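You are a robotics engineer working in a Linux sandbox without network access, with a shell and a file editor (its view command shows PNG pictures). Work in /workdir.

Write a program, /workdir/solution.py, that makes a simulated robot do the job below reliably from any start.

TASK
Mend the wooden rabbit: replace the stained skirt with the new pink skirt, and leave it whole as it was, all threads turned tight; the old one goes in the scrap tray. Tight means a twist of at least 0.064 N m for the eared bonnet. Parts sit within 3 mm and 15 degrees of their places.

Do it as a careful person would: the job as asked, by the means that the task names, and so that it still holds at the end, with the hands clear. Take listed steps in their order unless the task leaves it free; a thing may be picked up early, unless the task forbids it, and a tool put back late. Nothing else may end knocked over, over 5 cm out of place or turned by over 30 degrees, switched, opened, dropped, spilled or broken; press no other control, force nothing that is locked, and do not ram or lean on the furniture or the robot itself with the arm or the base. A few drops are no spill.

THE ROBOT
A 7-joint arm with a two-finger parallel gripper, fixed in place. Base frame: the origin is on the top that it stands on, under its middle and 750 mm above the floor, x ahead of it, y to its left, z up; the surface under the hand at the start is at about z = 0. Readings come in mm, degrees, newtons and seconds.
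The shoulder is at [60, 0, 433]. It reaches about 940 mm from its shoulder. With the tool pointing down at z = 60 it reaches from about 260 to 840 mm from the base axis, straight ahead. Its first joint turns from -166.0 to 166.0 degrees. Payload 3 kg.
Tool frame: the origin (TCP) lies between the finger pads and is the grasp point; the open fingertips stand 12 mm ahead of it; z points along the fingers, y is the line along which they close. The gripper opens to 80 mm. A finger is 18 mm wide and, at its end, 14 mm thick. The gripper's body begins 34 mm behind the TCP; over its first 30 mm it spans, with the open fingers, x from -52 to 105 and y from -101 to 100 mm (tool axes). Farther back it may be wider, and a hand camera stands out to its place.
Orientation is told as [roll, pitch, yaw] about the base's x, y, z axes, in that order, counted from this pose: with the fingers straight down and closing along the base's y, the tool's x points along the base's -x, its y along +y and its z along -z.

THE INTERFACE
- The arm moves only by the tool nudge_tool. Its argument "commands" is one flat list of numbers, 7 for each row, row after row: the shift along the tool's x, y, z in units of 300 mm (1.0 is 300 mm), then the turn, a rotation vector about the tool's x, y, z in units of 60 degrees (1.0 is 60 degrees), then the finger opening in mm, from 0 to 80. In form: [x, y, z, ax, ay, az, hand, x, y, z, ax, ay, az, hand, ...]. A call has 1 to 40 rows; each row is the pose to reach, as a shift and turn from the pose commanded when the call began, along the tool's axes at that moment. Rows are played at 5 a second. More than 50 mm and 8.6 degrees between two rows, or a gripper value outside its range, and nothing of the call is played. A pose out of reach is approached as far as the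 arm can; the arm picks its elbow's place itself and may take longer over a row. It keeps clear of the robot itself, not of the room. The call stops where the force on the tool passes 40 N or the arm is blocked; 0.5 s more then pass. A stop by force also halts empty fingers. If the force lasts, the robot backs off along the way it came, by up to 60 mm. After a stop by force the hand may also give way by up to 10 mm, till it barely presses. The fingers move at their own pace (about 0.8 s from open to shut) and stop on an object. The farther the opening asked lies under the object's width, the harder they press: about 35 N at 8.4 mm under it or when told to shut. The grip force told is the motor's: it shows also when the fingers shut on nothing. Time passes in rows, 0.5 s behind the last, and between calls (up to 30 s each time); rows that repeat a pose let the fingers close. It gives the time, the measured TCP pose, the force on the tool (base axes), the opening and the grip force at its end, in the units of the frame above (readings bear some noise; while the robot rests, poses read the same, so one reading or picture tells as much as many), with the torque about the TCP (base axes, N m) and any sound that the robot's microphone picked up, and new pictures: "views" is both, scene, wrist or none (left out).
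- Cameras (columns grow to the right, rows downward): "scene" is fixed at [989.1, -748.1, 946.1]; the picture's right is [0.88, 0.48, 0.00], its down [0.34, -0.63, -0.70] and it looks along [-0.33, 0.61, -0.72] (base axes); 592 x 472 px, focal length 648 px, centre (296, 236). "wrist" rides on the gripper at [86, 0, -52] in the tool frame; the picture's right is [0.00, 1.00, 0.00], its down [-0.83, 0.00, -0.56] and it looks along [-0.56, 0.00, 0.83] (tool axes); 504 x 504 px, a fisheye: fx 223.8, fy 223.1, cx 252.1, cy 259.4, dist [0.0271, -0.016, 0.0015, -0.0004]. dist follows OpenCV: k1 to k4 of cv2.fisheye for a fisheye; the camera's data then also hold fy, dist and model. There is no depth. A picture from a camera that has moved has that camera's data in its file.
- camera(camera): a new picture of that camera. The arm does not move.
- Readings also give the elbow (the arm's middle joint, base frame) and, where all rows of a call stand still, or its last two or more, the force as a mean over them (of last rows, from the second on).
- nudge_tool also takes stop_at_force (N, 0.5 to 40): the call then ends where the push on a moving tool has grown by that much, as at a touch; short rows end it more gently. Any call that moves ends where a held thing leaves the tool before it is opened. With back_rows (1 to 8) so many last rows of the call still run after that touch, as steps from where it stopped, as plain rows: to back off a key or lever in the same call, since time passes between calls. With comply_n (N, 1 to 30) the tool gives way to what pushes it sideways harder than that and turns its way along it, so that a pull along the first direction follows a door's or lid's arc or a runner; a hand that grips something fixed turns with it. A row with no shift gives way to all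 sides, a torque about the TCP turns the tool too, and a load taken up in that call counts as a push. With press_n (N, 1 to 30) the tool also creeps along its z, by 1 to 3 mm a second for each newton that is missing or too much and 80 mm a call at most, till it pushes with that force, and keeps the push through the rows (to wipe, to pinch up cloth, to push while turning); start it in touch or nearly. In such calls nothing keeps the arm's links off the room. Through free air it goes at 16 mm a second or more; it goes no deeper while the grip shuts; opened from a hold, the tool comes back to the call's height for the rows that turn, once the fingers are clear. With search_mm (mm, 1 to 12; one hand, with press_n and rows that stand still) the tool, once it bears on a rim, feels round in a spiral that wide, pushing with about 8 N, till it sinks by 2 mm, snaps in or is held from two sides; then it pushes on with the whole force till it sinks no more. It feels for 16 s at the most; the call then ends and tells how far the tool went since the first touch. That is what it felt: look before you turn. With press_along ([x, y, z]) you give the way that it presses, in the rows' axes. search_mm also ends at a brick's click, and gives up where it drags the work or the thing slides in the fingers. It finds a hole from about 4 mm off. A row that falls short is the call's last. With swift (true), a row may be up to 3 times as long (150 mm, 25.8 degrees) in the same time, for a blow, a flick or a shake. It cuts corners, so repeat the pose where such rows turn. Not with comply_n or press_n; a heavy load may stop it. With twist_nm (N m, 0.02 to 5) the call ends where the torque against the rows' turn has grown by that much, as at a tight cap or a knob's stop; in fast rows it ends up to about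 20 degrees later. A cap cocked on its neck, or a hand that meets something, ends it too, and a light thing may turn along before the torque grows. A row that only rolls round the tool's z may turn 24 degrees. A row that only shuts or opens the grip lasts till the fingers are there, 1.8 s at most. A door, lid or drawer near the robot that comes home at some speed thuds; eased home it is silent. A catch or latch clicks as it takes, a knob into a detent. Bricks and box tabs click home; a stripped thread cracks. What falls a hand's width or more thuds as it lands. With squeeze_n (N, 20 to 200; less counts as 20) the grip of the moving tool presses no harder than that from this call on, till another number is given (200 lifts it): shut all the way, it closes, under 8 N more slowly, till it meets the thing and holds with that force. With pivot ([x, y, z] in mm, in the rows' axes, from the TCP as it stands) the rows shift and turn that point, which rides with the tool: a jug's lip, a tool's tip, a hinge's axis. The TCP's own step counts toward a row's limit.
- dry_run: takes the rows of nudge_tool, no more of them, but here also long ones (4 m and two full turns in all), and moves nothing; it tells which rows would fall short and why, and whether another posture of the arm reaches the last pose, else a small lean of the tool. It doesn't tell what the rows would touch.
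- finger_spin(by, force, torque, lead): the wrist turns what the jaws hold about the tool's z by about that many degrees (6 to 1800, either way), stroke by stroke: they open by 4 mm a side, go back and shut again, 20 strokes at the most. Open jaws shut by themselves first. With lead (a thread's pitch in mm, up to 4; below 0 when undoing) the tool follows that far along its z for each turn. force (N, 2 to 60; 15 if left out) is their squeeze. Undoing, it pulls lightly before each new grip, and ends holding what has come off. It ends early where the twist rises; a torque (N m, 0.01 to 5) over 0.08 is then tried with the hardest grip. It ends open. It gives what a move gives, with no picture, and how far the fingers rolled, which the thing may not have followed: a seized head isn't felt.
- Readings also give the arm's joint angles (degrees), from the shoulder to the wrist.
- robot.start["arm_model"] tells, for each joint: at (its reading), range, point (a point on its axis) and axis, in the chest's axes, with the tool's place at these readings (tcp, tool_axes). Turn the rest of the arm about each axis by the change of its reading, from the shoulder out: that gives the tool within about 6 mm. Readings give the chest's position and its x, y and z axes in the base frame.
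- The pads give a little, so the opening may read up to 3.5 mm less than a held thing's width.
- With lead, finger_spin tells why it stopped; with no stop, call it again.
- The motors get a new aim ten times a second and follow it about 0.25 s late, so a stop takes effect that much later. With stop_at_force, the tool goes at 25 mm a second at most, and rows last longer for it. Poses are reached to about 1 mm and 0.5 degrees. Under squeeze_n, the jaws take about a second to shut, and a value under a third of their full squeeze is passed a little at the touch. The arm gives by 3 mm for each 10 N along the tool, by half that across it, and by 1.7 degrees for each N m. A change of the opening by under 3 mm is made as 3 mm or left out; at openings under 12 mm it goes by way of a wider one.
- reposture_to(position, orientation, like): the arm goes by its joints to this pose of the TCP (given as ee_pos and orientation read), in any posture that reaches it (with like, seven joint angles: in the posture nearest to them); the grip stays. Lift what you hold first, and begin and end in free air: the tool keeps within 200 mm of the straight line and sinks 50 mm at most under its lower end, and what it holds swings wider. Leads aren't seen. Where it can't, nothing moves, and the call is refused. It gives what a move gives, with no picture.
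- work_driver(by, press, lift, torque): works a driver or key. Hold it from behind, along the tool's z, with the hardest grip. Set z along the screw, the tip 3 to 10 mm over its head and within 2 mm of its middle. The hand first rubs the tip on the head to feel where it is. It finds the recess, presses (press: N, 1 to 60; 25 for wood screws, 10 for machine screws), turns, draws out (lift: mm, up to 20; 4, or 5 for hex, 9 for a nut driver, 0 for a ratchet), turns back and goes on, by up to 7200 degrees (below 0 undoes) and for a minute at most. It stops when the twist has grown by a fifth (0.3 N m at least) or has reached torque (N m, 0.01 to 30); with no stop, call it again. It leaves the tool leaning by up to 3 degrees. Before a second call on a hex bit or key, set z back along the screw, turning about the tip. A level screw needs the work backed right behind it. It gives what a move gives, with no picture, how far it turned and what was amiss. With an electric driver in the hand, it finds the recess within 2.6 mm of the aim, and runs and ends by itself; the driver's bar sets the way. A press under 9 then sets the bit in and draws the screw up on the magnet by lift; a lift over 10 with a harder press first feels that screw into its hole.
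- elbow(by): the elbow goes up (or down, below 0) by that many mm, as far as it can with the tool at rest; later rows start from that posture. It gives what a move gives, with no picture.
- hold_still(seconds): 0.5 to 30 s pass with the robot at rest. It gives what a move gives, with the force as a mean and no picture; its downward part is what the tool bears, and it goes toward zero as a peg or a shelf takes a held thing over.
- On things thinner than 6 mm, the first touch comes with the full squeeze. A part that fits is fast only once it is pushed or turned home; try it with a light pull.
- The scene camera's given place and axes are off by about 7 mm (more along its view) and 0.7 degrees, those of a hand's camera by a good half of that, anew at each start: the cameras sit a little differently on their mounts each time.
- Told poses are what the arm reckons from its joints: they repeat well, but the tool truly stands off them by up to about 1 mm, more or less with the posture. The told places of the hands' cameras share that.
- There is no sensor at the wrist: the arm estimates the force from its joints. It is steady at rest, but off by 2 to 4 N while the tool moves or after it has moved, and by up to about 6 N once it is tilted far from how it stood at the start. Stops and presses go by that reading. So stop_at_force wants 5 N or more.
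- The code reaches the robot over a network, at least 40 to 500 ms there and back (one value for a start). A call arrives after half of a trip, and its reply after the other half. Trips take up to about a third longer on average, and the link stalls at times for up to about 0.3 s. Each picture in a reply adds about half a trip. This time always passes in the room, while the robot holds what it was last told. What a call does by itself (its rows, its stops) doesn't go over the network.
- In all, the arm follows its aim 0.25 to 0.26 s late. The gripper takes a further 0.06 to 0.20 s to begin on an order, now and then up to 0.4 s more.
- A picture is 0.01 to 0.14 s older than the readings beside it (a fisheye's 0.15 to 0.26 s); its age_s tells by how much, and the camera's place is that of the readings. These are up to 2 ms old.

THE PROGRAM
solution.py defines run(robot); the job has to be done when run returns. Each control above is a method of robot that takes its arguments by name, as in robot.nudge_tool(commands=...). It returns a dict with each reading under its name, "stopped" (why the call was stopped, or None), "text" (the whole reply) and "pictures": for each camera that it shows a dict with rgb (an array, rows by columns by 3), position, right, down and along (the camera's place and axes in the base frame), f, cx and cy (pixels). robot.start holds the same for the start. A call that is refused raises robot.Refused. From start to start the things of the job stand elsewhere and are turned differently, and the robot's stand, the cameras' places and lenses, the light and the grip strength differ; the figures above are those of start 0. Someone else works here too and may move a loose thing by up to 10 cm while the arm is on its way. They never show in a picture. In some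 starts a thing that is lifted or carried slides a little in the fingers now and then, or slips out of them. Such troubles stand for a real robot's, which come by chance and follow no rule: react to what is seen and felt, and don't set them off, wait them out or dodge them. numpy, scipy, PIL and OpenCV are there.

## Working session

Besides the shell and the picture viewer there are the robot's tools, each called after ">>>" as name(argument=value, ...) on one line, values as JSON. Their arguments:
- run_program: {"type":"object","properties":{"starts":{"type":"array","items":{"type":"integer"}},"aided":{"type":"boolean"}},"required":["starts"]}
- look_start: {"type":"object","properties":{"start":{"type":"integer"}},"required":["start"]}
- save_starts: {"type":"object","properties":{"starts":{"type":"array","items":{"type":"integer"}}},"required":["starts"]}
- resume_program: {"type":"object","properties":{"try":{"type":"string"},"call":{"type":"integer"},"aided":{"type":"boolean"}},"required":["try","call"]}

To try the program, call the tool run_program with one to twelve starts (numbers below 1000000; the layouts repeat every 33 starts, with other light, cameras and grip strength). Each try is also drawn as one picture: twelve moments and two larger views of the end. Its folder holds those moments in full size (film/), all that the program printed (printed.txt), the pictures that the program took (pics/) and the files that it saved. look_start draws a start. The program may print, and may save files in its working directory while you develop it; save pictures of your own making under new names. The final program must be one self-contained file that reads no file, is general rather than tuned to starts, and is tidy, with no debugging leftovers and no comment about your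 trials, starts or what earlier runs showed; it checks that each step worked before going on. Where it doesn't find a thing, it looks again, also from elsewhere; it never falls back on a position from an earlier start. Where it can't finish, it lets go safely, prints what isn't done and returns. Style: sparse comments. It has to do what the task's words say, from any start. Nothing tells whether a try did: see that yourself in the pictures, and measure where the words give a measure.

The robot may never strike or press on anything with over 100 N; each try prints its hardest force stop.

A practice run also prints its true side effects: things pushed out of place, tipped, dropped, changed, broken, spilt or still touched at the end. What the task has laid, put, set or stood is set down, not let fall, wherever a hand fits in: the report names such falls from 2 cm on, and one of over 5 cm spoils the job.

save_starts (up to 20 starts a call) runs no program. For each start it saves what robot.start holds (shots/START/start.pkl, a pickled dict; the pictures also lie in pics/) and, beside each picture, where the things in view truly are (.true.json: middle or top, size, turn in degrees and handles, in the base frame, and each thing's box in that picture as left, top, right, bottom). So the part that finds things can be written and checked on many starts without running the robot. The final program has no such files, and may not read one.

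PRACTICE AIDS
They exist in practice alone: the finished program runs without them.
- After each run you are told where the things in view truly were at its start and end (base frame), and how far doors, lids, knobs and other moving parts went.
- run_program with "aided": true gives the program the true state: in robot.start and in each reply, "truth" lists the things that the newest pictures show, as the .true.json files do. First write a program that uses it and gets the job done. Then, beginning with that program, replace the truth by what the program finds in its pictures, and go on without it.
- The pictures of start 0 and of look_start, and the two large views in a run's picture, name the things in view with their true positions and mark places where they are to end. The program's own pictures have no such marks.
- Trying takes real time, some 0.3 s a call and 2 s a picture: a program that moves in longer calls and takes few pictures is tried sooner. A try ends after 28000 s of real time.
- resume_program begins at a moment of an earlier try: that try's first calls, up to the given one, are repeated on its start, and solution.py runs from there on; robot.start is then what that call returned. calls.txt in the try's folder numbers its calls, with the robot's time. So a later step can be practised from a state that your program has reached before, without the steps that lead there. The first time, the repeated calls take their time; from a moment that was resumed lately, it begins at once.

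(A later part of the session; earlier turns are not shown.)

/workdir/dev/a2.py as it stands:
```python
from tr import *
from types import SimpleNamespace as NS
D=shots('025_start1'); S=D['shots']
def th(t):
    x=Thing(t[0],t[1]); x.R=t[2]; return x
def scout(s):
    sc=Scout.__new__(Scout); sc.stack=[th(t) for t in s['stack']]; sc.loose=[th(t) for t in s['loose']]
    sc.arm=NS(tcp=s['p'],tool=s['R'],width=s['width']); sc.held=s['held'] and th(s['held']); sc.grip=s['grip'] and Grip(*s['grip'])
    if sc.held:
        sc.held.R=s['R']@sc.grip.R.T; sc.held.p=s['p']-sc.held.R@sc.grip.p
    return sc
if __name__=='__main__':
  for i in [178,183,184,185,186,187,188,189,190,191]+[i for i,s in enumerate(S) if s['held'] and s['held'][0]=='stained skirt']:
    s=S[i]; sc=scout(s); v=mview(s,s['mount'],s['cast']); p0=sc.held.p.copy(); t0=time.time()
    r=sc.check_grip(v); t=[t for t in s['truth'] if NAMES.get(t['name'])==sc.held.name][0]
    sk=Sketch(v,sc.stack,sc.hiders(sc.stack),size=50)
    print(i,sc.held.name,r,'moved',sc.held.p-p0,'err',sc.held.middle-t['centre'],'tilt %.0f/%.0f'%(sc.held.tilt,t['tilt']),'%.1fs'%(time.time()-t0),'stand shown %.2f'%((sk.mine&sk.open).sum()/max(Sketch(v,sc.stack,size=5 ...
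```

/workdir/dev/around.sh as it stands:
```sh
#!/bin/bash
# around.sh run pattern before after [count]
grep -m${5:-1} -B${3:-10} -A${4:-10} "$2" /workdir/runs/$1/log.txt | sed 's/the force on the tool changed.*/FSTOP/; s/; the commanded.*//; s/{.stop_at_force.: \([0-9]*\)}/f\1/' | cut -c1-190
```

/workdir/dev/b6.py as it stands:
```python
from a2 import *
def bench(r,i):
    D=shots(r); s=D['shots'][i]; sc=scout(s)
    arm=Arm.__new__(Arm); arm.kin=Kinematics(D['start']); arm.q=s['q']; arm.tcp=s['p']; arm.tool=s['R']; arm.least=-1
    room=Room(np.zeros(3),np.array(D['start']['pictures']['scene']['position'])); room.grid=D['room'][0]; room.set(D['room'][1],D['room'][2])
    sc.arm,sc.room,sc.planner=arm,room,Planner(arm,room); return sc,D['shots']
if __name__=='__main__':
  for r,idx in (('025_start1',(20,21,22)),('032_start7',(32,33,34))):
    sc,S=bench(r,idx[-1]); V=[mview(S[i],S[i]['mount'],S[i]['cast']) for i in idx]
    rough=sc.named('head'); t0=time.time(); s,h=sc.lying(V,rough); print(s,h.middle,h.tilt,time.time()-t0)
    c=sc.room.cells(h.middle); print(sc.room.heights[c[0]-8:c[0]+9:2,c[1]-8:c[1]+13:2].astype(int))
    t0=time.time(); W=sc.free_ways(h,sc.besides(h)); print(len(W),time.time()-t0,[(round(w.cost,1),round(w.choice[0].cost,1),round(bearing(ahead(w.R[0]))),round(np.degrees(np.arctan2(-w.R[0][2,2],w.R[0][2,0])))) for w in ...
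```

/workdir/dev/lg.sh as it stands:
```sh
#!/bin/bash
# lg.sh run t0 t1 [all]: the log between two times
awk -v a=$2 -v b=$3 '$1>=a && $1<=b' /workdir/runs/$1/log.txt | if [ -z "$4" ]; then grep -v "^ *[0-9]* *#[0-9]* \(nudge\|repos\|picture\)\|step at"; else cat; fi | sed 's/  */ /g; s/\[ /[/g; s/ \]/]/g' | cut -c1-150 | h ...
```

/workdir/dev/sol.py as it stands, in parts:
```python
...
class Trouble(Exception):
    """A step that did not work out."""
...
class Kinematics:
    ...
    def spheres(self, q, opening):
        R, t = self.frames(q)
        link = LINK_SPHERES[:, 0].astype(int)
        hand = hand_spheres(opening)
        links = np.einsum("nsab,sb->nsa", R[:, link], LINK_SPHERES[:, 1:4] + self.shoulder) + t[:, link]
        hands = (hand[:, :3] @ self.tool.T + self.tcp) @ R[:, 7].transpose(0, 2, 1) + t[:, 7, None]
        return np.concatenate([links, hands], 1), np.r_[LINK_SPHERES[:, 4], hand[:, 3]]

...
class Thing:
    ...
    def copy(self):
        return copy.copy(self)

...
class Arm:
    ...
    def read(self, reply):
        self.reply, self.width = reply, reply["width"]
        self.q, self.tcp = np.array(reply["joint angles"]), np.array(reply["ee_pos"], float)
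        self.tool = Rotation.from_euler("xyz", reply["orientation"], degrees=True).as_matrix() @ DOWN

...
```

>>> run_program(starts=[0,12,13,16,18,4,8,10,11,15,30,2], aided=true)

```text
start 0: the program ran to its end; ended at 1357 s after 738 calls; force stops 0; side effects: none; picture: runs/034_start0/film.png
truly, at the start (base frame, mm): rabbit stand middle [641.0, -31.0, 86.0], turned 39.0 degrees; pink skirt middle [700.0, -213.0, 25.0], turned 13.0 degrees; blue bodice middle [644.0, -34.0, 91.0], turned 39.0 degrees; ruff collar middle [641.0, -31.0, 115.0], turned 39.0 degrees; wooden rabbit head middle [644.0, -34.0, 140.0], turned 39.0 degrees; eared bonnet middle [641.0, -31.0, 194.0], turned 39.0 degrees; stained skirt middle [641.0, -31.0, 47.0], turned 39.0 degrees; scrap tray top [660.0, 125.0, 4.0], turned 90.0 degrees; doll ear middle [269.0, -163.0, 224.0], turned to 0.1 degrees (shut -60.0, open 60.0); ball of yarn middle [379.0, 67.0, 104.0], turned -70.0 degrees; ball of yarn middle [448.0, 1.0, 49.0], turned -83.0 degrees; ball of yarn middle [337.0, -14.0, 53.0], turned 110.0 degrees; doll ear middle [195.0, -161.0, 224.0], turned to 0.1 degrees (shut -60.0, open 60.0); wicker basket middle [390.0, 70.0, 43.0], turned -82.0 degrees; far doll arm middle [297.0, -209.0, 67.0], turned to 0.0 degrees (shut -40.0, open 170.0); ball of yarn middle [427.0, 153.0, 55.0], turned 99.0 degrees
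truly, at the end (base frame, mm): rabbit stand middle [643.0, -32.0, 86.0], turned 38.0 degrees; pink skirt middle [643.0, -31.0, 47.0], turned 32.0 degrees; blue bodice middle [645.0, -36.0, 91.0], turned 38.0 degrees; ruff collar middle [644.0, -32.0, 115.0], turned 38.0 degrees; wooden rabbit head middle [646.0, -35.0, 140.0], turned 37.0 degrees; eared bonnet middle [643.0, -32.0, 194.0], turned 38.0 degrees; stained skirt middle [673.0, 117.0, 29.0], turned 104.0 degrees; scrap tray top [660.0, 125.0, 4.0], turned 90.0 degrees; scrap tray middle [660.0, 125.0, 11.0], turned 90.0 degrees; ball of yarn middle [448.0, 1.0, 49.0], turned -83.0 degrees; ball of yarn middle [427.0, 153.0, 55.0], turned 99.0 degrees; ball of yarn middle [379.0, 67.0, 104.0], turned -70.0 degrees
truly, parts that move: doll ear turns from -60 (shut) to 60 (open) degrees: 0.1 at the start, 0.1 to 0.1 on the way, 0.1 at the end; doll ear turns from -60 (shut) to 60 (open) degrees: 0.1 at the start, 0.1 to 0.1 on the way, 0.1 at the end; far doll arm turns from -40 (shut) to 170 (open) degrees: 0 at the start, 0 to 0 on the way, 0 at the end; doll ear turns from -60 (shut) to 60 (open) degrees: 0.1 at the start, 0.1 to 0.1 on the way, 0.1 at the end; doll leg turns from -12 (shut) to 85 (open) degrees: -0.1 at the start, -0.1 to -0.1 on the way, -0.1 at the end
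the part slipped in the fingers; trying again

start 12: the program ran to its end; ended at 1188 s after 604 calls; force stops 0; side effects: bunny skirt old on the floor; picture: runs/034_start12/film.png
truly, at the start (base frame, mm): rabbit stand middle [716.0, -28.0, 86.0], turned 85.0 degrees; pink skirt middle [596.0, -4.0, 25.0], turned 35.0 degrees; blue bodice middle [720.0, -29.0, 91.0], turned 85.0 degrees; ruff collar middle [716.0, -28.0, 115.0], turned 85.0 degrees; wooden rabbit head middle [720.0, -29.0, 140.0], turned 85.0 degrees; eared bonnet middle [716.0, -28.0, 194.0], turned 85.0 degrees; stained skirt middle [716.0, -28.0, 47.0], turned 85.0 degrees; scrap tray top [660.0, 125.0, 4.0], turned 90.0 degrees; doll ear middle [269.0, -163.0, 224.0], turned to 0.1 degrees (shut -60.0, open 60.0); doll ear middle [195.0, -161.0, 224.0], turned to 0.1 degrees (shut -60.0, open 60.0); felt rabbit doll middle [230.0, -211.0, 106.0], turned -90.0 degrees; far doll arm middle [297.0, -209.0, 67.0], turned to 0.0 degrees (shut -40.0, open 170.0); pink ribbon roll middle [351.0, -336.0, 19.0], turned -90.0 degrees; lace roll middle [335.0, -299.0, 18.0], turned -90.0 degrees; grey ribbon roll middle [310.0, -285.0, 20.0], turned -90.0 degrees; doll skirt middle [227.0, -235.0, 50.0], its own corners [[177.0, -216.0, 6.0], [168.0, -348.0, 36.0], [268.0, -344.0, 33.0], [278.0, -169.0, 11.0]], 49% lying open
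truly, at the end (base frame, mm): rabbit stand middle [718.0, -27.0, 86.0], turned 88.0 degrees; pink skirt middle [596.0, -4.0, 25.0], turned 35.0 degrees; blue bodice middle [528.0, -247.0, 19.0], turned -5.0 degrees; ruff collar middle [663.0, -227.0, 5.0], turned 106.0 degrees; wooden rabbit head middle [527.0, -345.0, 20.0], turned -120.0 degrees; doll ear middle [269.0, -163.0, 224.0], turned to 0.1 degrees (shut -60.0, open 60.0); far doll arm middle [297.0, -209.0, 67.0], turned to 0.0 degrees (shut -40.0, open 170.0); lace roll middle [335.0, -299.0, 18.0], turned -90.0 degrees; pink ribbon roll middle [351.0, -336.0, 19.0], turned -90.0 degrees; grey ribbon roll middle [310.0, -285.0, 20.0], turned -90.0 degrees; ball of yarn middle [448.0, 1.0, 49.0], turned -83.0 degrees; felt rabbit doll middle [230.0, -211.0, 106.0], turned -90.0 degrees; bead-head pin middle [337.0, -449.0, 53.0], turned -90.0 degrees; bead-head pin middle [351.0, -456.0, 50.0], turned -90.0 degrees; bead-head pin middle [376.0, -465.0, 39.0], turned -90.0 degrees; bead-head pin middle [330.0, -448.0, 52.0], turned -90.0 degrees
truly, parts that move: doll ear turns from -60 (shut) to 60 (open) degrees: 0.1 at the start, 0.1 to 0.1 on the way, 0.1 at the end; doll ear turns from -60 (shut) to 60 (open) degrees: 0.1 at the start, 0.1 to 0.1 on the way, 0.1 at the end; far doll arm turns from -40 (shut) to 170 (open) degrees: 0 at the start, 0 to 0 on the way, 0 at the end; doll ear turns from -60 (shut) to 60 (open) degrees: 0.1 at the start, 0.1 to 0.1 on the way, 0.1 at the end; doll leg turns from -12 (shut) to 85 (open) degrees: -0.1 at the start, -0.1 to -0.1 on the way, -0.1 at the end
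the part slipped in the fingers; trying again
the stained skirt is not in sight; trying again
the stained skirt is not in sight; trying again
the stained skirt is not in sight; trying again
the stained skirt is not in sight; trying again
the stained skirt is not in sight; trying again
the stained skirt is not in sight; trying again
the stained skirt is not in sight; trying again
Giving up: too much went wrong.
Not done: the pink skirt is not on the rabbit; the bodice is not on the rabbit; the collar is not on the rabbit; the head is not on the rabbit; the bonnet is not on the rabbit; the stained skirt is not in the tray; the bonnet is not tight.

start 13: the program ran to its end; ended at 736 s after 445 calls; force stops 0; side effects: bunny skirt on the floor; picture: runs/034_start13/film.png
truly, at the start (base frame, mm): rabbit stand middle [405.0, 10.0, 86.0], turned -39.0 degrees; pink skirt middle [216.0, -70.0, 25.0], turned 156.0 degrees; blue bodice middle [402.0, 7.0, 91.0], turned -39.0 degrees; ruff collar middle [405.0, 10.0, 115.0], turned -39.0 degrees; wooden rabbit head middle [402.0, 7.0, 140.0], turned -39.0 degrees; eared bonnet middle [405.0, 10.0, 194.0], turned -39.0 degrees; stained skirt middle [405.0, 10.0, 47.0], turned -39.0 degrees; scrap tray top [575.0, -10.0, 4.0], turned 0.0 degrees; doll ear middle [287.0, 381.0, 224.0], turned to 0.1 degrees (shut -60.0, open 60.0); ball of yarn middle [517.0, 270.0, 104.0], turned -160.0 degrees; ball of yarn middle [451.0, 202.0, 49.0], turned -173.0 degrees; doll ear middle [290.0, 454.0, 224.0], turned to 0.1 degrees (shut -60.0, open 60.0); ball of yarn middle [436.0, 313.0, 53.0], turned 20.0 degrees; wicker basket middle [520.0, 260.0, 43.0], turned -172.0 degrees; ball of yarn middle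 [603.0, 223.0, 55.0], turned 9.0 degrees; far doll arm middle [241.0, 353.0, 67.0], turned to 0.0 degrees (shut -40.0, open 170.0)
truly, at the end (base frame, mm): rabbit stand middle [406.0, 11.0, 86.0], turned -29.0 degrees; pink skirt middle [-320.0, -440.0, -726.0], turned -68.0 degrees; blue bodice middle [240.0, 49.0, 19.0], turned -31.0 degrees; ruff collar middle [465.0, -98.0, 5.0], turned -89.0 degrees; wooden rabbit head middle [645.0, 103.0, 20.0], turned -165.0 degrees; eared bonnet middle [483.0, 69.0, 33.0], turned 75.0 degrees; stained skirt middle [582.0, -27.0, 29.0], turned 2.0 degrees; scrap tray top [575.0, -10.0, 4.0], turned 0.0 degrees; scrap tray middle [575.0, -10.0, 11.0], turned 0.0 degrees; ball of yarn middle [451.0, 202.0, 49.0], turned -173.0 degrees; ball of yarn middle [517.0, 270.0, 104.0], turned -160.0 degrees; ball of yarn middle [603.0, 223.0, 55.0], turned 9.0 degrees; wicker basket middle [520.0, 260.0, 43.0], turned -172.0 degrees
truly, parts that move: doll ear turns from -60 (shut) to 60 (open) degrees: 0.1 at the start, 0.1 to 0.1 on the way, 0.1 at the end; doll ear turns from -60 (shut) to 60 (open) degrees: 0.1 at the start, 0.1 to 0.1 on the way, 0.1 at the end; far doll arm turns from -40 (shut) to 170 (open) degrees: 0 at the start, 0 to 0 on the way, 0 at the end; doll ear turns from -60 (shut) to 60 (open) degrees: 0.1 at the start, 0.1 to 0.1 on the way, 0.1 at the end
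the part slipped in the fingers; trying again
a pose was out of reach; trying again
the pink skirt is not in sight; trying again
the pink skirt is not in sight; trying again
the pink skirt is not in sight; trying again
the pink skirt is not in sight; trying again
the pink skirt is not in sight; trying again
the pink skirt is not in sight; trying again
Giving up: too much went wrong.
Not done: the pink skirt is not on the rabbit; the bodice is not on the rabbit; the collar is not on the rabbit; the head is not on the rabbit; the bonnet is not on the rabbit; the bonnet is not tight.

start 16: the program ran to its end; ended at 1473 s after 837 calls; force stops 5, the hardest at 86 N; side effects: basket of yarn yarn ball5 was pushed out of place; basket of yarn yarn ball3 was pushed out of place; basket of yarn was pushed out of place; picture: runs/034_start16/film.png
truly, at the start (base frame, mm): rabbit stand middle [434.0, 36.0, 86.0], turned 9.0 degrees; pink skirt middle [305.0, 18.0, 25.0], turned 142.0 degrees; blue bodice middle [434.0, 32.0, 91.0], turned 9.0 degrees; ruff collar middle [434.0, 36.0, 115.0], turned 9.0 degrees; wooden rabbit head middle [434.0, 32.0, 140.0], turned 9.0 degrees; eared bonnet middle [434.0, 36.0, 194.0], turned 9.0 degrees; stained skirt middle [434.0, 36.0, 47.0], turned 9.0 degrees; scrap tray top [575.0, -10.0, 4.0], turned 0.0 degrees; scrap tray middle [575.0, -10.0, 11.0], turned 0.0 degrees; ball of yarn middle [451.0, 202.0, 49.0], turned -173.0 degrees
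truly, at the end (base frame, mm): rabbit stand middle [434.0, 36.0, 86.0], turned 10.0 degrees; pink skirt middle [434.0, 35.0, 47.0], turned 156.0 degrees; blue bodice middle [433.0, 32.0, 91.0], turned -3.0 degrees; ruff collar middle [433.0, 36.0, 115.0], turned -120.0 degrees; wooden rabbit head middle [433.0, 31.0, 140.0], turned -11.0 degrees; eared bonnet middle [705.0, -94.0, 13.0], turned -163.0 degrees; stained skirt middle [588.0, -30.0, 29.0], turned 11.0 degrees; scrap tray top [575.0, -10.0, 4.0], turned 0.0 degrees; scrap tray middle [575.0, -10.0, 11.0], turned 0.0 degrees; ball of yarn middle [543.0, 208.0, 52.0], turned 17.0 degrees; ball of yarn middle [464.0, 268.0, 76.0], turned -177.0 degrees; ball of yarn middle [390.0, 202.0, 47.0], turned 170.0 degrees; wicker basket middle [463.0, 268.0, 43.0], turned -177.0 degrees; ball of yarn middle [537.0, 332.0, 47.0], turned 167.0 degrees; ball of yarn middle [383.0, 327.0, 52.0], turned 20.0 degrees
truly, parts that move: doll ear turns from -60 (shut) to 60 (open) degrees: 0.1 at the start, 0.1 to 0.1 on the way, 0.1 at the end; doll ear turns from -60 (shut) to 60 (open) degrees: 0.1 at the start, 0.1 to 0.1 on the way, 0.1 at the end; far doll arm turns from -40 (shut) to 170 (open) degrees: 0 at the start, 0 to 0 on the way, 0 at the end; doll ear turns from -60 (shut) to 60 (open) degrees: 0.1 at the start, 0.1 to 0.1 on the way, 0.1 at the end
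the force on the tool passed its limit at 40 N (the readings are from after the stop); the commanded pose is now the measured one; trying again
the force on the tool passed its limit at 86 N (the readings are from after the stop); the commanded pose is now the measured one; trying again
the bonnet is not in sight; trying again
the force on the tool passed its limit at 40 N (the readings are from after the stop); the commanded pose is now the measured one; trying again
the bonnet is not in sight; trying again
the force on the tool passed its limit at 40 N (the readings are from after the stop); the commanded pose is now the measured one; trying again
the force on the tool passed its limit at 40 N (the readings are from after the stop); the commanded pose is now the measured one; trying again
the bonnet is not in sight; trying again
Giving up: too much went wrong.
Not done: the bonnet is not on the rabbit; the bonnet is not tight.

start 18: the program ran to its end; ended at 529 s after 284 calls; force stops 0; side effects: bunny skirt old was dropped, not set down; picture: runs/034_start18/film.png
truly, at the start (base frame, mm): rabbit stand middle [401.0, 31.0, 86.0], turned 14.0 degrees; pink skirt middle [284.0, 27.0, 25.0], turned -55.0 degrees; blue bodice middle [402.0, 27.0, 91.0], turned 14.0 degrees; ruff collar middle [401.0, 31.0, 115.0], turned 14.0 degrees; wooden rabbit head middle [402.0, 27.0, 140.0], turned 14.0 degrees; eared bonnet middle [401.0, 31.0, 194.0], turned 14.0 degrees; stained skirt middle [401.0, 31.0, 47.0], turned 14.0 degrees; scrap tray top [575.0, -10.0, 4.0], turned 0.0 degrees
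truly, at the end (base frame, mm): rabbit stand middle [405.0, 30.0, 86.0], turned 21.0 degrees; pink skirt middle [284.0, 27.0, 25.0], turned -55.0 degrees; blue bodice middle [667.0, 98.0, 19.0], turned 15.0 degrees; ruff collar middle [351.0, -95.0, 5.0], turned -104.0 degrees; wooden rabbit head middle [258.0, 144.0, 20.0], turned -106.0 degrees; eared bonnet middle [682.0, -96.0, 33.0], turned -105.0 degrees; stained skirt middle [181.0, -18.0, 25.0], turned 36.0 degrees; scrap tray top [575.0, -10.0, 4.0], turned 0.0 degrees; ball of yarn middle [451.0, 202.0, 49.0], turned -173.0 degrees; scrap tray middle [575.0, -10.0, 11.0], turned 0.0 degrees; pink ribbon roll middle [114.0, 299.0, 19.0], turned 180.0 degrees; lace roll middle [151.0, 315.0, 18.0], turned 180.0 degrees
truly, parts that move: doll ear turns from -60 (shut) to 60 (open) degrees: 0.1 at the start, 0.1 to 0.1 on the way, 0.1 at the end; doll ear turns from -60 (shut) to 60 (open) degrees: 0.1 at the start, 0.1 to 0.1 on the way, 0.1 at the end; doll ear turns from -60 (shut) to 60 (open) degrees: 0.1 at the start, 0.1 to 0.1 on the way, 0.1 at the end; far doll arm turns from -40 (shut) to 170 (open) degrees: 0 at the start, 0 to 0 on the way, 0 at the end
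a pose was out of reach; trying again
a pose was out of reach; trying again
a pose was out of reach; trying again
a pose was out of reach; trying again
a pose was out of reach; trying again
a pose was out of reach; trying again
a pose was out of reach; trying again
a pose was out of reach; trying again
Giving up: too much went wrong.
Not done: the pink skirt is not on the rabbit; the bodice is not on the rabbit; the collar is not on the rabbit; the head is not on the rabbit; the bonnet is not on the rabbit; the stained skirt is not in the tray; the bonnet is not tight.

start 4: the program ran to its end; ended at 962 s after 508 calls; force stops 0; side effects: none; picture: runs/034_start4/film.png
truly, at the start (base frame, mm): rabbit stand middle [617.0, -38.0, 86.0], turned 68.0 degrees; pink skirt middle [721.0, -221.0, 25.0], turned -18.0 degrees; blue bodice middle [621.0, -39.0, 91.0], turned 68.0 degrees; ruff collar middle [617.0, -38.0, 115.0], turned 68.0 degrees; wooden rabbit head middle [621.0, -39.0, 140.0], turned 68.0 degrees; eared bonnet middle [617.0, -38.0, 194.0], turned 68.0 degrees; stained skirt middle [617.0, -38.0, 47.0], turned 68.0 degrees; scrap tray top [660.0, 125.0, 4.0], turned 90.0 degrees; ball of yarn middle [427.0, 153.0, 55.0], turned 99.0 degrees; ball of yarn middle [320.0, 137.0, 48.0], turned -94.0 degrees; ball of yarn middle [379.0, 67.0, 104.0], turned -70.0 degrees
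truly, at the end (base frame, mm): rabbit stand middle [616.0, -39.0, 86.0], turned 59.0 degrees; pink skirt middle [617.0, -40.0, 47.0], turned 26.0 degrees; blue bodice middle [619.0, -41.0, 91.0], turned 58.0 degrees; ruff collar middle [616.0, -39.0, 115.0], turned 55.0 degrees; wooden rabbit head middle [619.0, -41.0, 140.0], turned 59.0 degrees; eared bonnet middle [616.0, -39.0, 194.0], turned 58.0 degrees; stained skirt middle [673.0, 117.0, 29.0], turned 118.0 degrees; scrap tray top [660.0, 125.0, 4.0], turned 90.0 degrees; ball of yarn middle [448.0, 1.0, 49.0], turned -83.0 degrees; ball of yarn middle [379.0, 67.0, 104.0], turned -70.0 degrees; doll ear middle [269.0, -163.0, 224.0], turned to 0.1 degrees (shut -60.0, open 60.0); scrap tray middle [660.0, 125.0, 11.0], turned 90.0 degrees; ball of yarn middle [427.0, 153.0, 55.0], turned 99.0 degrees; ball of yarn middle [337.0, -14.0, 53.0], turned 110.0 degrees; wicker basket middle [390.0, 70.0, 43.0], turned -82.0 degrees
truly, parts that move: doll ear turns from -60 (shut) to 60 (open) degrees: 0.1 at the start, 0.1 to 0.1 on the way, 0.1 at the end; doll ear turns from -60 (shut) to 60 (open) degrees: 0.1 at the start, 0.1 to 0.1 on the way, 0.1 at the end; far doll arm turns from -40 (shut) to 170 (open) degrees: 0 at the start, 0 to 0 on the way, 0 at the end; doll ear turns from -60 (shut) to 60 (open) degrees: 0.1 at the start, 0.1 to 0.1 on the way, 0.1 at the end; doll leg turns from -12 (shut) to 85 (open) degrees: -0.1 at the start, -0.1 to -0.1 on the way, -0.1 at the end

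start 8: the program ran to its end; ended at 1041 s after 533 calls; force stops 2, the hardest at 40 N; side effects: basket of yarn was pushed out of place; basket of yarn yarn ball5 was pushed out of place; basket of yarn yarn ball3 was pushed out of place; picture: runs/034_start8/film.png
truly, at the start (base frame, mm): rabbit stand middle [332.0, -31.0, 86.0], turned -16.0 degrees; pink skirt middle [261.0, 160.0, 25.0], turned 66.0 degrees; blue bodice middle [331.0, -34.0, 91.0], turned -16.0 degrees; ruff collar middle [332.0, -31.0, 115.0], turned -16.0 degrees; wooden rabbit head middle [331.0, -34.0, 140.0], turned -16.0 degrees; eared bonnet middle [332.0, -31.0, 194.0], turned -16.0 degrees; stained skirt middle [332.0, -31.0, 47.0], turned -16.0 degrees; scrap tray top [575.0, -10.0, 4.0], turned 0.0 degrees; doll ear middle [287.0, 381.0, 224.0], turned to 0.1 degrees (shut -60.0, open 60.0); ball of yarn middle [517.0, 270.0, 104.0], turned -160.0 degrees; doll ear middle [290.0, 454.0, 224.0], turned to 0.1 degrees (shut -60.0, open 60.0); ball of yarn middle [436.0, 313.0, 53.0], turned 20.0 degrees; ball of yarn middle [451.0, 202.0, 49.0], turned -173.0 degrees; wicker basket middle [520.0, 260.0, 43.0], turned -172.0 degrees; ball of yarn middle [603.0, 223.0, 55.0], turned 9.0 degrees; ball of yarn middle [587.0, 330.0, 48.0], turned 176.0 degrees
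truly, at the end (base frame, mm): rabbit stand middle [331.0, -30.0, 86.0], turned -14.0 degrees; pink skirt middle [297.0, 308.0, 25.0], turned -167.0 degrees; blue bodice middle [483.0, 92.0, 19.0], turned -170.0 degrees; doll ear middle [287.0, 381.0, 224.0], turned to 0.1 degrees (shut -60.0, open 60.0); far doll arm middle [241.0, 353.0, 67.0], turned to 0.0 degrees (shut -40.0, open 170.0); doll ear middle [290.0, 454.0, 224.0], turned to 0.1 degrees (shut -60.0, open 60.0); felt rabbit doll middle [240.0, 420.0, 106.0], turned 180.0 degrees; ball of yarn middle [486.0, 306.0, 52.0], turned 34.0 degrees; grey ribbon roll middle [165.0, 340.0, 20.0], turned 180.0 degrees; doll skirt middle [216.0, 423.0, 50.0], its own corners [[234.0, 473.0, 6.0], [102.0, 482.0, 36.0], [106.0, 381.0, 33.0], [281.0, 372.0, 11.0]], 49% lying open; lace roll middle [151.0, 315.0, 18.0], turned 180.0 degrees; ball of yarn middle [523.0, 193.0, 47.0], turned -170.0 degrees; near doll arm middle [245.0, 485.0, 67.0], turned to 0.0 degrees (shut -40.0, open 170.0); ball of yarn middle [578.0, 272.0, 93.0], turned -160.0 degrees; pink ribbon roll middle [114.0, 299.0, 19.0], turned 180.0 degrees; wicker basket middle [578.0, 270.0, 43.0], turned -162.0 degrees
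truly, parts that move: doll ear turns from -60 (shut) to 60 (open) degrees: 0.1 at the start, 0.1 to 0.1 on the way, 0.1 at the end; doll ear turns from -60 (shut) to 60 (open) degrees: 0.1 at the start, 0.1 to 0.1 on the way, 0.1 at the end; doll ear turns from -60 (shut) to 60 (open) degrees: 0.1 at the start, 0.1 to 0.1 on the way, 0.1 at the end; far doll arm turns from -40 (shut) to 170 (open) degrees: 0 at the start, 0 to 0 on the way, 0 at the end; doll leg turns from -12 (shut) to 85 (open) degrees: -0.1 at the start, -0.1 to -0.1 on the way, -0.1 at the end; near doll arm turns from -40 (shut) to 170 (open) degrees: 0 at the start, 0 to 0 on the way, 0 at the end; doll leg turns from -12 (shut) to 85 (open) degrees: -0 at the start, -0 to -0 on the way, -0 at the end; doll leg turns from -12 (shut) to 85 (open) degrees: -0.1 at the start, -0.1 to -0.1 on the way, -0.1 at the end
the pink skirt is not where it was; trying again
the force on the tool passed its limit at 40 N (the readings are from after the stop); the commanded pose is now the measured one; trying again
the force on the tool passed its limit at 40 N (the readings are from after the stop); the commanded pose is now the measured one; trying again
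the part slipped in the fingers; trying again
the part slipped in the fingers; trying again
the part slipped in the fingers; trying again
the arm finds no clear way; trying again
the arm finds no clear way; trying again
Giving up: too much went wrong.
Not done: the pink skirt is not on the rabbit; the bodice is not on the rabbit; the collar is not on the rabbit; the head is not on the rabbit; the bonnet is not on the rabbit; the bonnet is not tight.

start 10: the program ran to its end; ended at 1011 s after 524 calls; force stops 0; side effects: none; picture: runs/034_start10/film.png
truly, at the start (base frame, mm): rabbit stand middle [342.0, -2.0, 86.0], turned -36.0 degrees; pink skirt middle [172.0, 69.0, 25.0], turned -104.0 degrees; blue bodice middle [340.0, -5.0, 91.0], turned -36.0 degrees; ruff collar middle [342.0, -2.0, 115.0], turned -36.0 degrees; wooden rabbit head middle [340.0, -5.0, 140.0], turned -36.0 degrees; eared bonnet middle [342.0, -2.0, 194.0], turned -36.0 degrees; stained skirt middle [342.0, -2.0, 47.0], turned -36.0 degrees; scrap tray top [525.0, -10.0, 4.0], turned 0.0 degrees; scrap tray middle [525.0, -10.0, 11.0], turned 0.0 degrees; ball of yarn middle [401.0, 202.0, 49.0], turned -173.0 degrees; ball of yarn middle [467.0, 270.0, 104.0], turned -160.0 degrees; ball of yarn middle [553.0, 223.0, 55.0], turned 9.0 degrees; wicker basket middle [470.0, 260.0, 43.0], turned -172.0 degrees; ball of yarn middle [386.0, 313.0, 53.0], turned 20.0 degrees; ball of yarn middle [537.0, 330.0, 48.0], turned 176.0 degrees
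truly, at the end (base frame, mm): rabbit stand middle [345.0, -2.0, 86.0], turned -48.0 degrees; pink skirt middle [344.0, -3.0, 47.0], turned 169.0 degrees; blue bodice middle [341.0, -5.0, 91.0], turned -49.0 degrees; ruff collar middle [344.0, -2.0, 115.0], turned -48.0 degrees; wooden rabbit head middle [342.0, -4.0, 140.0], turned -49.0 degrees; eared bonnet middle [345.0, -2.0, 194.0], turned -50.0 degrees; stained skirt middle [528.0, -5.0, 29.0], turned 107.0 degrees; scrap tray top [525.0, -10.0, 4.0], turned 0.0 degrees; scrap tray middle [525.0, -10.0, 11.0], turned 0.0 degrees; ball of yarn middle [401.0, 202.0, 49.0], turned -173.0 degrees
truly, parts that move: doll ear turns from -60 (shut) to 60 (open) degrees: 0.1 at the start, 0.1 to 0.1 on the way, 0.1 at the end; doll ear turns from -60 (shut) to 60 (open) degrees: 0.1 at the start, 0.1 to 0.1 on the way, 0.1 at the end; doll ear turns from -60 (shut) to 60 (open) degrees: 0.1 at the start, 0.1 to 0.1 on the way, 0.1 at the end; far doll arm turns from -40 (shut) to 170 (open) degrees: 0 at the start, 0 to 0 on the way, 0 at the end

start 11: the program ran to its end; ended at 987 s after 563 calls; force stops 0; side effects: none; picture: runs/034_start11/film.png
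truly, at the start (base frame, mm): rabbit stand middle [28.0, -265.0, 86.0], turned -68.0 degrees; pink skirt middle [-50.0, -462.0, 25.0], turned 9.0 degrees; blue bodice middle [24.0, -266.0, 91.0], turned -68.0 degrees; ruff collar middle [28.0, -265.0, 115.0], turned -68.0 degrees; wooden rabbit head middle [24.0, -266.0, 140.0], turned -68.0 degrees; eared bonnet middle [28.0, -265.0, 194.0], turned -68.0 degrees; stained skirt middle [28.0, -265.0, 47.0], turned -68.0 degrees; scrap tray top [-10.0, -575.0, 4.0], turned -90.0 degrees; scrap tray middle [-10.0, -575.0, 11.0], turned -90.0 degrees; ball of yarn middle [202.0, -451.0, 49.0], turned 97.0 degrees
truly, at the end (base frame, mm): rabbit stand middle [26.0, -264.0, 86.0], turned -76.0 degrees; pink skirt middle [27.0, -265.0, 47.0], turned 91.0 degrees; blue bodice middle [23.0, -265.0, 91.0], turned -78.0 degrees; ruff collar middle [27.0, -264.0, 115.0], turned -76.0 degrees; wooden rabbit head middle [23.0, -266.0, 140.0], turned -76.0 degrees; eared bonnet middle [26.0, -264.0, 194.0], turned -77.0 degrees; stained skirt middle [-23.0, -582.0, 29.0], turned -74.0 degrees; scrap tray top [-10.0, -575.0, 4.0], turned -90.0 degrees
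truly, parts that move: doll ear turns from -60 (shut) to 60 (open) degrees: 0.1 at the start, 0.1 to 0.1 on the way, 0.1 at the end; doll ear turns from -60 (shut) to 60 (open) degrees: 0.1 at the start, 0.1 to 0.1 on the way, 0.1 at the end; doll ear turns from -60 (shut) to 60 (open) degrees: 0.1 at the start, 0.1 to 0.1 on the way, 0.1 at the end; far doll arm turns from -40 (shut) to 170 (open) degrees: 0 at the start, 0 to 0 on the way, 0 at the end; doll leg turns from -12 (shut) to 85 (open) degrees: -0.1 at the start, -0.1 to -0.1 on the way, -0.1 at the end
the arm finds no clear way; trying again
the arm finds no clear way; trying again
the arm finds no clear way; trying again
the arm finds no clear way; trying again
the arm finds no clear way; trying again
the arm finds no clear way; trying again
the arm finds no clear way; trying again
the arm finds no clear way; trying again
Giving up: too much went wrong.
Not done: the rabbit has not been checked.

start 15: the program ran to its end; ended at 807 s after 419 calls; force stops 6, the hardest at 50 N; side effects: none; picture: runs/034_start15/film.png
truly, at the start (base frame, mm): rabbit stand middle [269.0, 188.0, 86.0], turned 52.0 degrees; pink skirt middle [146.0, 225.0, 25.0], turned -22.0 degrees; blue bodice middle [272.0, 186.0, 91.0], turned 52.0 degrees; ruff collar middle [269.0, 188.0, 115.0], turned 52.0 degrees; wooden rabbit head middle [272.0, 185.0, 140.0], turned 52.0 degrees; eared bonnet middle [269.0, 188.0, 194.0], turned 52.0 degrees; stained skirt middle [269.0, 188.0, 47.0], turned 52.0 degrees; scrap tray top [343.0, 329.0, 4.0], turned 45.0 degrees; scrap tray middle [343.0, 329.0, 11.0], turned 45.0 degrees
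truly, at the end (base frame, mm): rabbit stand middle [325.0, 195.0, 86.0], turned 53.0 degrees; pink skirt middle [138.0, 209.0, 25.0], turned -14.0 degrees; blue bodice middle [323.0, 485.0, 19.0], turned 44.0 degrees; ruff collar middle [413.0, 261.0, 5.0], turned -46.0 degrees; wooden rabbit head middle [221.0, 290.0, 20.0], turned 75.0 degrees; eared bonnet middle [473.0, 352.0, 33.0], turned 165.0 degrees; stained skirt middle [360.0, 324.0, 29.0], turned 77.0 degrees; scrap tray top [343.0, 329.0, 4.0], turned 45.0 degrees; scrap tray middle [343.0, 329.0, 11.0], turned 45.0 degrees; ball of yarn middle [105.0, 392.0, 49.0], turned -128.0 degrees; ball of yarn middle [198.0, 513.0, 55.0], turned 54.0 degrees; ball of yarn middle [104.0, 486.0, 104.0], turned -115.0 degrees; wicker basket middle [113.0, 481.0, 43.0], turned -127.0 degrees; ball of yarn middle [16.0, 459.0, 53.0], turned 65.0 degrees; ball of yarn middle [111.0, 578.0, 48.0], turned -139.0 degrees
truly, parts that move: doll ear turns from -60 (shut) to 60 (open) degrees: 0.1 at the start, 0.1 to 0.1 on the way, 0.1 at the end; doll ear turns from -60 (shut) to 60 (open) degrees: 0.1 at the start, 0.1 to 0.1 on the way, 0.1 at the end; doll ear turns from -60 (shut) to 60 (open) degrees: 0.1 at the start, 0.1 to 0.1 on the way, 0.1 at the end; far doll arm turns from -40 (shut) to 170 (open) degrees: 0 at the start, 0 to 0 on the way, 0 at the end
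the pink skirt is not where it was; trying again
the part slipped in the fingers; trying again
the force on the tool passed its limit at 40 N (the readings are from after the stop); the commanded pose is now the measured one; trying again
the force on the tool passed its limit at 50 N (the readings are from after the stop); the commanded pose is now the measured one; trying again
the force on the tool passed its limit at 40 N (the readings are from after the stop); the commanded pose is now the measured one; trying again
the force on the tool passed its limit at 40 N (the readings are from after the stop); the commanded pose is now the measured one; trying again
the force on the tool passed its limit at 40 N (the readings are from after the stop); the commanded pose is now the measured one; trying again
the force on the tool passed its limit at 44 N (the readings are from after the stop); the commanded pose is now the measured one; trying again
Giving up: too much went wrong.
Not done: the pink skirt is not on the rabbit; the bodice is not on the rabbit; the collar is not on the rabbit; the head is not on the rabbit; the bonnet is not on the rabbit; the bonnet is not tight.

start 30: the program ran to its end; ended at 1844 s after 947 calls; force stops 0; side effects: none; picture: runs/034_start30/film.png
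truly, at the start (base frame, mm): rabbit stand middle [298.0, -76.0, 86.0], turned -10.0 degrees; pink skirt middle [271.0, 37.0, 25.0], turned -109.0 degrees; blue bodice middle [297.0, -80.0, 91.0], turned -10.0 degrees; ruff collar middle [298.0, -76.0, 115.0], turned -10.0 degrees; wooden rabbit head middle [297.0, -80.0, 140.0], turned -10.0 degrees; eared bonnet middle [298.0, -76.0, 194.0], turned -10.0 degrees; stained skirt middle [298.0, -76.0, 47.0], turned -10.0 degrees; scrap tray top [525.0, -10.0, 4.0], turned 0.0 degrees
truly, at the end (base frame, mm): rabbit stand middle [298.0, -76.0, 86.0], turned -19.0 degrees; pink skirt middle [298.0, -76.0, 47.0], turned 148.0 degrees; blue bodice middle [297.0, -79.0, 91.0], turned -19.0 degrees; ruff collar middle [299.0, -77.0, 115.0], turned -20.0 degrees; wooden rabbit head middle [298.0, -80.0, 140.0], turned -17.0 degrees; eared bonnet middle [298.0, -76.0, 194.0], turned -20.0 degrees; stained skirt middle [532.0, -22.0, 29.0], turned -29.0 degrees; scrap tray top [525.0, -10.0, 4.0], turned 0.0 degrees
truly, parts that move: doll ear turns from -60 (shut) to 60 (open) degrees: 0.1 at the start, 0.1 to 0.1 on the way, 0.1 at the end; doll ear turns from -60 (shut) to 60 (open) degrees: 0.1 at the start, 0.1 to 0.1 on the way, 0.1 at the end; doll ear turns from -60 (shut) to 60 (open) degrees: 0.1 at the start, 0.1 to 0.1 on the way, 0.1 at the end; far doll arm turns from -40 (shut) to 170 (open) degrees: 0 at the start, 0 to 0 on the way, 0 at the end
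something is in the hand's way; trying again

start 2: the program ran to its end; ended at 988 s after 521 calls; force stops 0; side effects: none; picture: runs/034_start2/film.png
truly, at the start (base frame, mm): rabbit stand middle [666.0, -167.0, 86.0], turned 70.0 degrees; pink skirt middle [732.0, -22.0, 25.0], turned 62.0 degrees; blue bodice middle [670.0, -168.0, 91.0], turned 70.0 degrees; ruff collar middle [666.0, -167.0, 115.0], turned 70.0 degrees; wooden rabbit head middle [670.0, -168.0, 140.0], turned 70.0 degrees; eared bonnet middle [666.0, -167.0, 194.0], turned 70.0 degrees; stained skirt middle [666.0, -167.0, 47.0], turned 70.0 degrees; scrap tray top [660.0, 125.0, 4.0], turned 90.0 degrees; doll ear middle [269.0, -163.0, 224.0], turned to 0.1 degrees (shut -60.0, open 60.0); doll ear middle [195.0, -161.0, 224.0], turned to 0.1 degrees (shut -60.0, open 60.0); far doll arm middle [297.0, -209.0, 67.0], turned to 0.0 degrees (shut -40.0, open 170.0); ball of yarn middle [379.0, 67.0, 104.0], turned -70.0 degrees; felt rabbit doll middle [230.0, -211.0, 106.0], turned -90.0 degrees; ball of yarn middle [337.0, -14.0, 53.0], turned 110.0 degrees; ball of yarn middle [448.0, 1.0, 49.0], turned -83.0 degrees; doll skirt middle [227.0, -235.0, 50.0], its own corners [[177.0, -216.0, 6.0], [168.0, -348.0, 36.0], [268.0, -344.0, 33.0], [278.0, -169.0, 11.0]], 49% lying open
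truly, at the end (base frame, mm): rabbit stand middle [664.0, -170.0, 86.0], turned 58.0 degrees; pink skirt middle [665.0, -170.0, 47.0], turned 83.0 degrees; blue bodice middle [668.0, -172.0, 91.0], turned 57.0 degrees; ruff collar middle [665.0, -170.0, 115.0], turned 58.0 degrees; wooden rabbit head middle [667.0, -172.0, 140.0], turned 57.0 degrees; eared bonnet middle [664.0, -170.0, 194.0], turned 56.0 degrees; stained skirt middle [674.0, 117.0, 29.0], turned 147.0 degrees; scrap tray top [660.0, 125.0, 4.0], turned 90.0 degrees; scrap tray middle [660.0, 125.0, 11.0], turned 90.0 degrees; ball of yarn middle [448.0, 1.0, 49.0], turned -83.0 degrees; ball of yarn middle [379.0, 67.0, 104.0], turned -70.0 degrees; ball of yarn middle [427.0, 153.0, 55.0], turned 99.0 degrees; wicker basket middle [390.0, 70.0, 43.0], turned -82.0 degrees; ball of yarn middle [337.0, -14.0, 53.0], turned 110.0 degrees; doll ear middle [269.0, -163.0, 224.0], turned to 0.1 degrees (shut -60.0, open 60.0)
truly, parts that move: doll ear turns from -60 (shut) to 60 (open) degrees: 0.1 at the start, 0.1 to 0.1 on the way, 0.1 at the end; doll ear turns from -60 (shut) to 60 (open) degrees: 0.1 at the start, 0.1 to 0.1 on the way, 0.1 at the end; far doll arm turns from -40 (shut) to 170 (open) degrees: 0 at the start, 0 to 0 on the way, 0 at the end; doll ear turns from -60 (shut) to 60 (open) degrees: 0.1 at the start, 0.1 to 0.1 on the way, 0.1 at the end; doll leg turns from -12 (shut) to 85 (open) degrees: -0.1 at the start, -0.1 to -0.1 on the way, -0.1 at the end
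```

```bash
cd /workdir; cat > dev/seq.sh <<'EOF'
#!/bin/bash
for r in "$@"; do echo "== $r"; grep -E "^ *[0-9]+ [A-Z]" /workdir/runs/$r/log.txt | sed 's/  */ /g; s/ cpu.*//; s/held //; s/Trouble(.//; s/TROUBLE in/!!/; s/the force on the tool passed its limit/FORCE/; s/ (the read.*//; s/stained skirt/old/; s/pink skirt/pink/' | grep -v "THREAD\|RECOVER" | cut -c1-48 | tr '\n' ';' | cut -c1-${N:-1100}; echo; done
EOF
chmod +x dev/seq.sh; dev/seq.sh 034_start8 034_start15 034_start16; dev/around.sh 034_start8 "passed its limit\|force on the tool p" 9 1 | sed 's/  */ /g' | cut -c1-150
```

```text
== 034_start8
 0 SURVEY; 38 TAKE_OFF bonnet; 164 PARK bonnet; 223 INSPECT; 243 TAKE_OFF head; 273 PARK head; 309 TAKE_OFF collar; 337 PARK collar; 373 TAKE_OFF bodice; 405 PARK bodice; 445 TAKE_OFF old; 480 SCRAP old; 514 FETCH pink; 546 PARK pink; 575 FETCH pink; 599 PARK pink; 638 FETCH pink; 651 !! fetch the pink is not where it was'); 658 FIND pink; 700 !! find FORCE at 40 N; 708 FIND pink; 747 !! find FORCE at 40 N; 755 FIND pink; 797 FETCH pink; 824 !! fetch Slip('the part slipped in the fing; 835 FIND pink; 875 FETCH pink; 899 !! fetch Slip('the part slipped in the fing; 909 FIND pink; 946 FETCH pink; 975 !! fetch Slip('the part slipped in the fing; 985 FIND pink; 1021 FETCH pink; 1021 !! fetch the arm finds no clear way'); 1035 FETCH pink; 1035 !! fetch the arm finds no clear way'); 1035 GIVE_UP; 1040 END;

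== 034_start15
 0 SURVEY; 37 TAKE_OFF bonnet; 168 PARK bonnet; 220 INSPECT; 241 TAKE_OFF head; 275 PARK head; 314 TAKE_OFF collar; 344 PARK collar; 380 FIND collar; 417 TAKE_OFF bodice; 449 PARK bodice; 490 TAKE_OFF old; 525 SCRAP old; 562 FETCH pink; 572 !! fetch the pink is not where it was'); 579 FIND pink; 630 FETCH pink; 658 !! fetch Slip('the part slipped in the fing; 669 FIND pink; 689 !! find FORCE at 40 N; 696 FIND pink; 714 !! find FORCE at 50 N; 720 FIND pink; 736 !! find FORCE at 40 N; 741 FIND pink; 758 !! find FORCE at 40 N; 764 FIND pink; 780 !! find FORCE at 40 N; 785 FIND pink; 801 !! find FORCE at 44 N; 801 GIVE_UP; 807 END;

== 034_start16
 0 SURVEY; 29 TAKE_OFF bonnet; 139 PARK bonnet; 169 INSPECT; 187 TAKE_OFF head; 217 PARK head; 266 TAKE_OFF collar; 294 PARK collar; 317 FIND collar; 347 TAKE_OFF bodice; 377 PARK bodice; 404 TAKE_OFF old; 434 SCRAP old; 462 FETCH pink; 485 PUT_ON pink; 531 FETCH bodice; 552 PUT_ON bodice; 592 FETCH collar; 613 PUT_ON collar; 649 FETCH head; 673 PUT_ON head; 736 INSPECT; 753 FETCH bonnet; 779 DROP bonnet; 789 FIND bonnet; 874 !! find FORCE at 40 N; 883 FIND bonnet; 917 !! find FORCE at 86 N; 925 FIND bonnet; 1014 !! find the bonnet is not in sight'); 1031 FIND bonnet; 1123 !! find FORCE at 40 N; 1132 FIND bonnet; 1220 !! find the bonnet is not in sight'); 1235 FIND bonnet; 1265 !! find FORCE at 40 N; 1273 FIND bonnet; 1358 !! find FORCE at 40 N; 1366 FIND bonnet; 1457 !! find the bonnet is not in sight'); 1457 GIVE_UP; 1473 END;

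 685 #338 repos 0 [495.8, 122.9, 339.9] F [0.3, -1.7, -0.1] Tz 0.05 w 76.3 [-53 -10 69 135 6 59 -80] 
 687 #339 repos 0 [379.9, 249.5, 142.2] F [0.1, -1.9, -1.4] Tz 0.02 w 76.3 [ -24 32 52 144 -34 34 -123] 
 687 went way 199 of 379 cost -4.7 heading 0 dip 105 dq [0 0 0 0 0 0 0]
 688 #341 picture 54
 692 #342 repos 0 [193.1, 76.7, 156.3] F [1.7, -1.4, -0.2] Tz 0.04 w 76.3 [ 23 9 -8 166 23 56 -81] 
 694 #343 repos 0 [287.1, 107.8, 62.1] F [0.9, -0.8, 0.3] Tz 0.1 w 76.3 [ 54 33 -28 154 73 42 -16] 
 694 went way 234 of 379 cost -3.7 heading 150 dip 60 dq [-3 -1 2 0 -1 -1 0]
 696 #345 picture 55
 698 #346 repos 0 [455.1, 114.2, 136.0] F [1.5, -1.1, 0.1] Tz 0.2 w 76.3 [ 40 28 -34 138 67 59 -3] 
 700 #347 repos 0 [428.9, 86.0, 96.9] F [1.2, -0.7, 5.0] Tz 0.18 w 76.3 [ 40 34 -34 139 70 58 0] the force on the tool passed its limit at 40 N (the r
 700 TROUBLE in find Trouble('the force on the tool passed its limit at 40 N (the readings are from after the stop)
```

```bash
cd /workdir && N=60 dev/lg.sh 034_start8 514 700 | grep -v "went way" | cut -c1-125; dev/around.sh 034_start15 "passed its limit\|force on the tool p" 5 0 | sed 's/  */ /g' | cut -c1-120;  dev/around.sh 034_start16 "nudge.*force on the tool p\|repos.*force on the tool p" 3 0 3 | sed 's/  */ /g' | cut -c1-120; cd dev; cat > map.py <<'EOF'
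from b6 import *
def draw(r,i,px=560,q=None,half=450):
    sc,S=bench(r,i); room=sc.room; c=room.grid[100,100]
    H=room.heights; im=np.zeros(H.shape+(3,),np.uint8); im[:]=(60,60,60); im[room.inland>0]=(90,140,190)
    im[H>0]=np.clip(np.dstack([H*0+40,H*0+40,100+H*0.6])[H>0],0,255)
    k=px/H.shape[0]; im=cv2.resize(im,(px,px),interpolation=cv2.INTER_NEAREST)
    P=lambda p:(int(((p[1]-room.grid[0,0,1])/5+.5)*k),int(((p[0]-room.grid[0,0,0])/5+.5)*k))
    for t in sc.things:
        cv2.circle(im,P(t.middle),int(t.radius/5*k),(255,255,255),1); cv2.putText(im,t.name[:4],P(t.middle),0,0.35,(255,255,0),1)
    for t in S[i]['truth'] or []:
        if 'centre' in t: cv2.circle(im,P(t['centre']),2,(0,255,0),-1)
    cv2.circle(im,P((0,0)),int(125/5*k),(200,200,200),1)
    if q is not None:
        C,R=sc.arm.kin.spheres(np.array([q],float),76)
        for c,rad in zip(C[0],R):
            if c[2]-rad<130: cv2.circle(im,P(c),int(rad/5*k),(0,255,255),1)
    return im[::-1,::-1].copy()
if __name__=='__main__':
    out(np.hstack([draw('034_start8',55,q=[40,34,-34,139,70,58,0])]),'m')
EOF
python map.py
```

```text
 514 locate 1.38 0s stained skirt at [584 -26 4] err [0.7 -0.6 0.] f -105 df -1 tilt 0/0
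 514 FETCH pink skirt cpu 39
 526 locate 1.62 0s pink skirt at [261 161 0] err [0. 0.7 -0.] f -24 df 22 tilt 0/0
 533 locate 1.58 0s pink skirt at [262 160 0] err [1.1 0.2 0.] f -24 df 22 tilt 0/0
 546 PARK held pink skirt cpu 40
 547 check_grip 1.30 0s pink skirt at [262 162 129] err [1.4 -0.6 -0.8] f -24 df 21 tilt 5/0
 554 check_grip 1.29 3s pink skirt at [290 133 128] err [2.5 -0. 2.4] f 8 df 21 tilt 0/5
 575 locate 1.61 0s pink skirt at [289 133 0] err [0.8 1. 0.] f 8 df 21 tilt 0/0
 575 FETCH pink skirt cpu 45
 579 locate 1.64 0s pink skirt at [288 134 0] err [0.4 1.5 0.] f 8 df 21 tilt 0/0
 586 locate 1.52 0s pink skirt at [290 133 0] err [1.8 0.9 0.] f 8 df 21 tilt 0/0
 599 PARK held pink skirt cpu 46
 600 check_grip 1.27 3s pink skirt at [288 134 128] err [2. 1.1 0.1] f 8 df 19 tilt 5/0
 600 #296 REFUSED nudge_tool row 3 steps farther than a row can; nothing moved [47. 19. -25. 150. -149. -15. -186.] 0
 620 check_grip 1.41 0s pink skirt at [258 194 128] err [-1.8 1.2 2.3] f -216 df 20 tilt 0/5
 638 locate 1.56 0s pink skirt at [260 193 0] err [-0.9 0.1 0.] f -215 df 19 tilt 0/0
 638 FETCH pink skirt cpu 51
 651 TROUBLE in fetch Trouble('the pink skirt is not where it was')
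 651 RECOVER cpu 51
 658 FIND pink skirt cpu 51
 675 match3 1.44 mv [-0.3 -1.6 0.] stand at [331 -32 0] err [0.3 -1.7 0.] f -104 df -3 tilt 0/0
 675 seated 0.00 0s pink skirt at [331 -32 22] err [19.2 -280.7 22.] f -215 df 20 tilt 0/0
 700 TROUBLE in find Trouble('the force on the tool passed its limit at 40 N (the readings are from after the stop); the comm
 700 RECOVER cpu 55
 683 went way 81 of 411 cost -5.2 heading -150 dip 55 dq [ 1 0 -1 0 0 0 0]
 684 #344 picture 57
 684 match3 0.00 mv [ 5.1 -1.2 0. ] stand at [272 186 0] err [-52.5 -9.2 0. ] f -37 df 0 tilt 0/0
 684 seated 0.00 0s pink skirt at [267 187 22] err [129.4 -22. 22.2] f -104 df 95 tilt 0/0
 688 #345 repos 0 [335.7, 203.6, 227.8] F [2.6, 0.6, 0.3] Tz -0.04 w 66.3 [ 39 14 -11 136 19 76 12] 
 689 #346 repos 0 [298.0, 212.5, 146.0] F [2.2, 2.2, 8.6] Tz 0.17 w 66.3 [ 38 24 -7 139 27 66 7] the force on the tool p
 872 #492 REFUSED reposture_to it found no way there; nothing moved [ 38. 32. -20. 115. -58. 65. 5.] [ 78. 43. -22. 162.
 873 #493 repos 0 [476.8, 111.5, 108.5] F [3.5, -0.7, 0.0] Tz -0.04 w 79.8 [ 57 37 -20 139 -89 53 20] 
 873 #494 REFUSED reposture_to it found no way there; nothing moved [ 57. 37. -20. 139. -89. 53. 20.] [ 78. 43. -22. 162
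 874 #495 repos 0 [455.3, 110.8, 98.6] F [0.1, 2.0, 0.3] Tz -0.26 w 79.8 [ 58 37 -20 142 -93 52 20] the force on the too
--
 912 went way 151 of 1073 cost -5.3 heading -150 dip 60 dq [0 0 0 0 0 0 0]
 913 #519 picture 90
 916 #520 repos 0 [625.9, 39.5, 193.0] F [-0.2, 0.2, -1.7] Tz 0.06 w 79.8 [ 32 32 -16 119 -63 53 -5] 
 917 #521 repos 0 [488.8, 89.9, 109.0] F [9.7, 0.8, 1.3] Tz -0.7 w 79.8 [ 48 33 -20 140 -94 44 10] the force on the tool
--
 1118 went way 148 of 858 cost -5.7 heading 150 dip 60 dq [ 0 0 0 0 -1 0 1]
 1118 #636 picture 120
 1121 #637 repos 0 [611.3, 0.9, 197.9] F [1.5, -0.3, 0.3] Tz 0.02 w 79.8 [ 10 22 -9 129 6 27 -8] 
 1123 #638 repos 0 [414.1, 129.9, 92.4] F [-1.0, 0.2, -0.8] Tz 0.13 w 76.8 [ 29 26 -6 145 -13 26 -3] the force on the to
```

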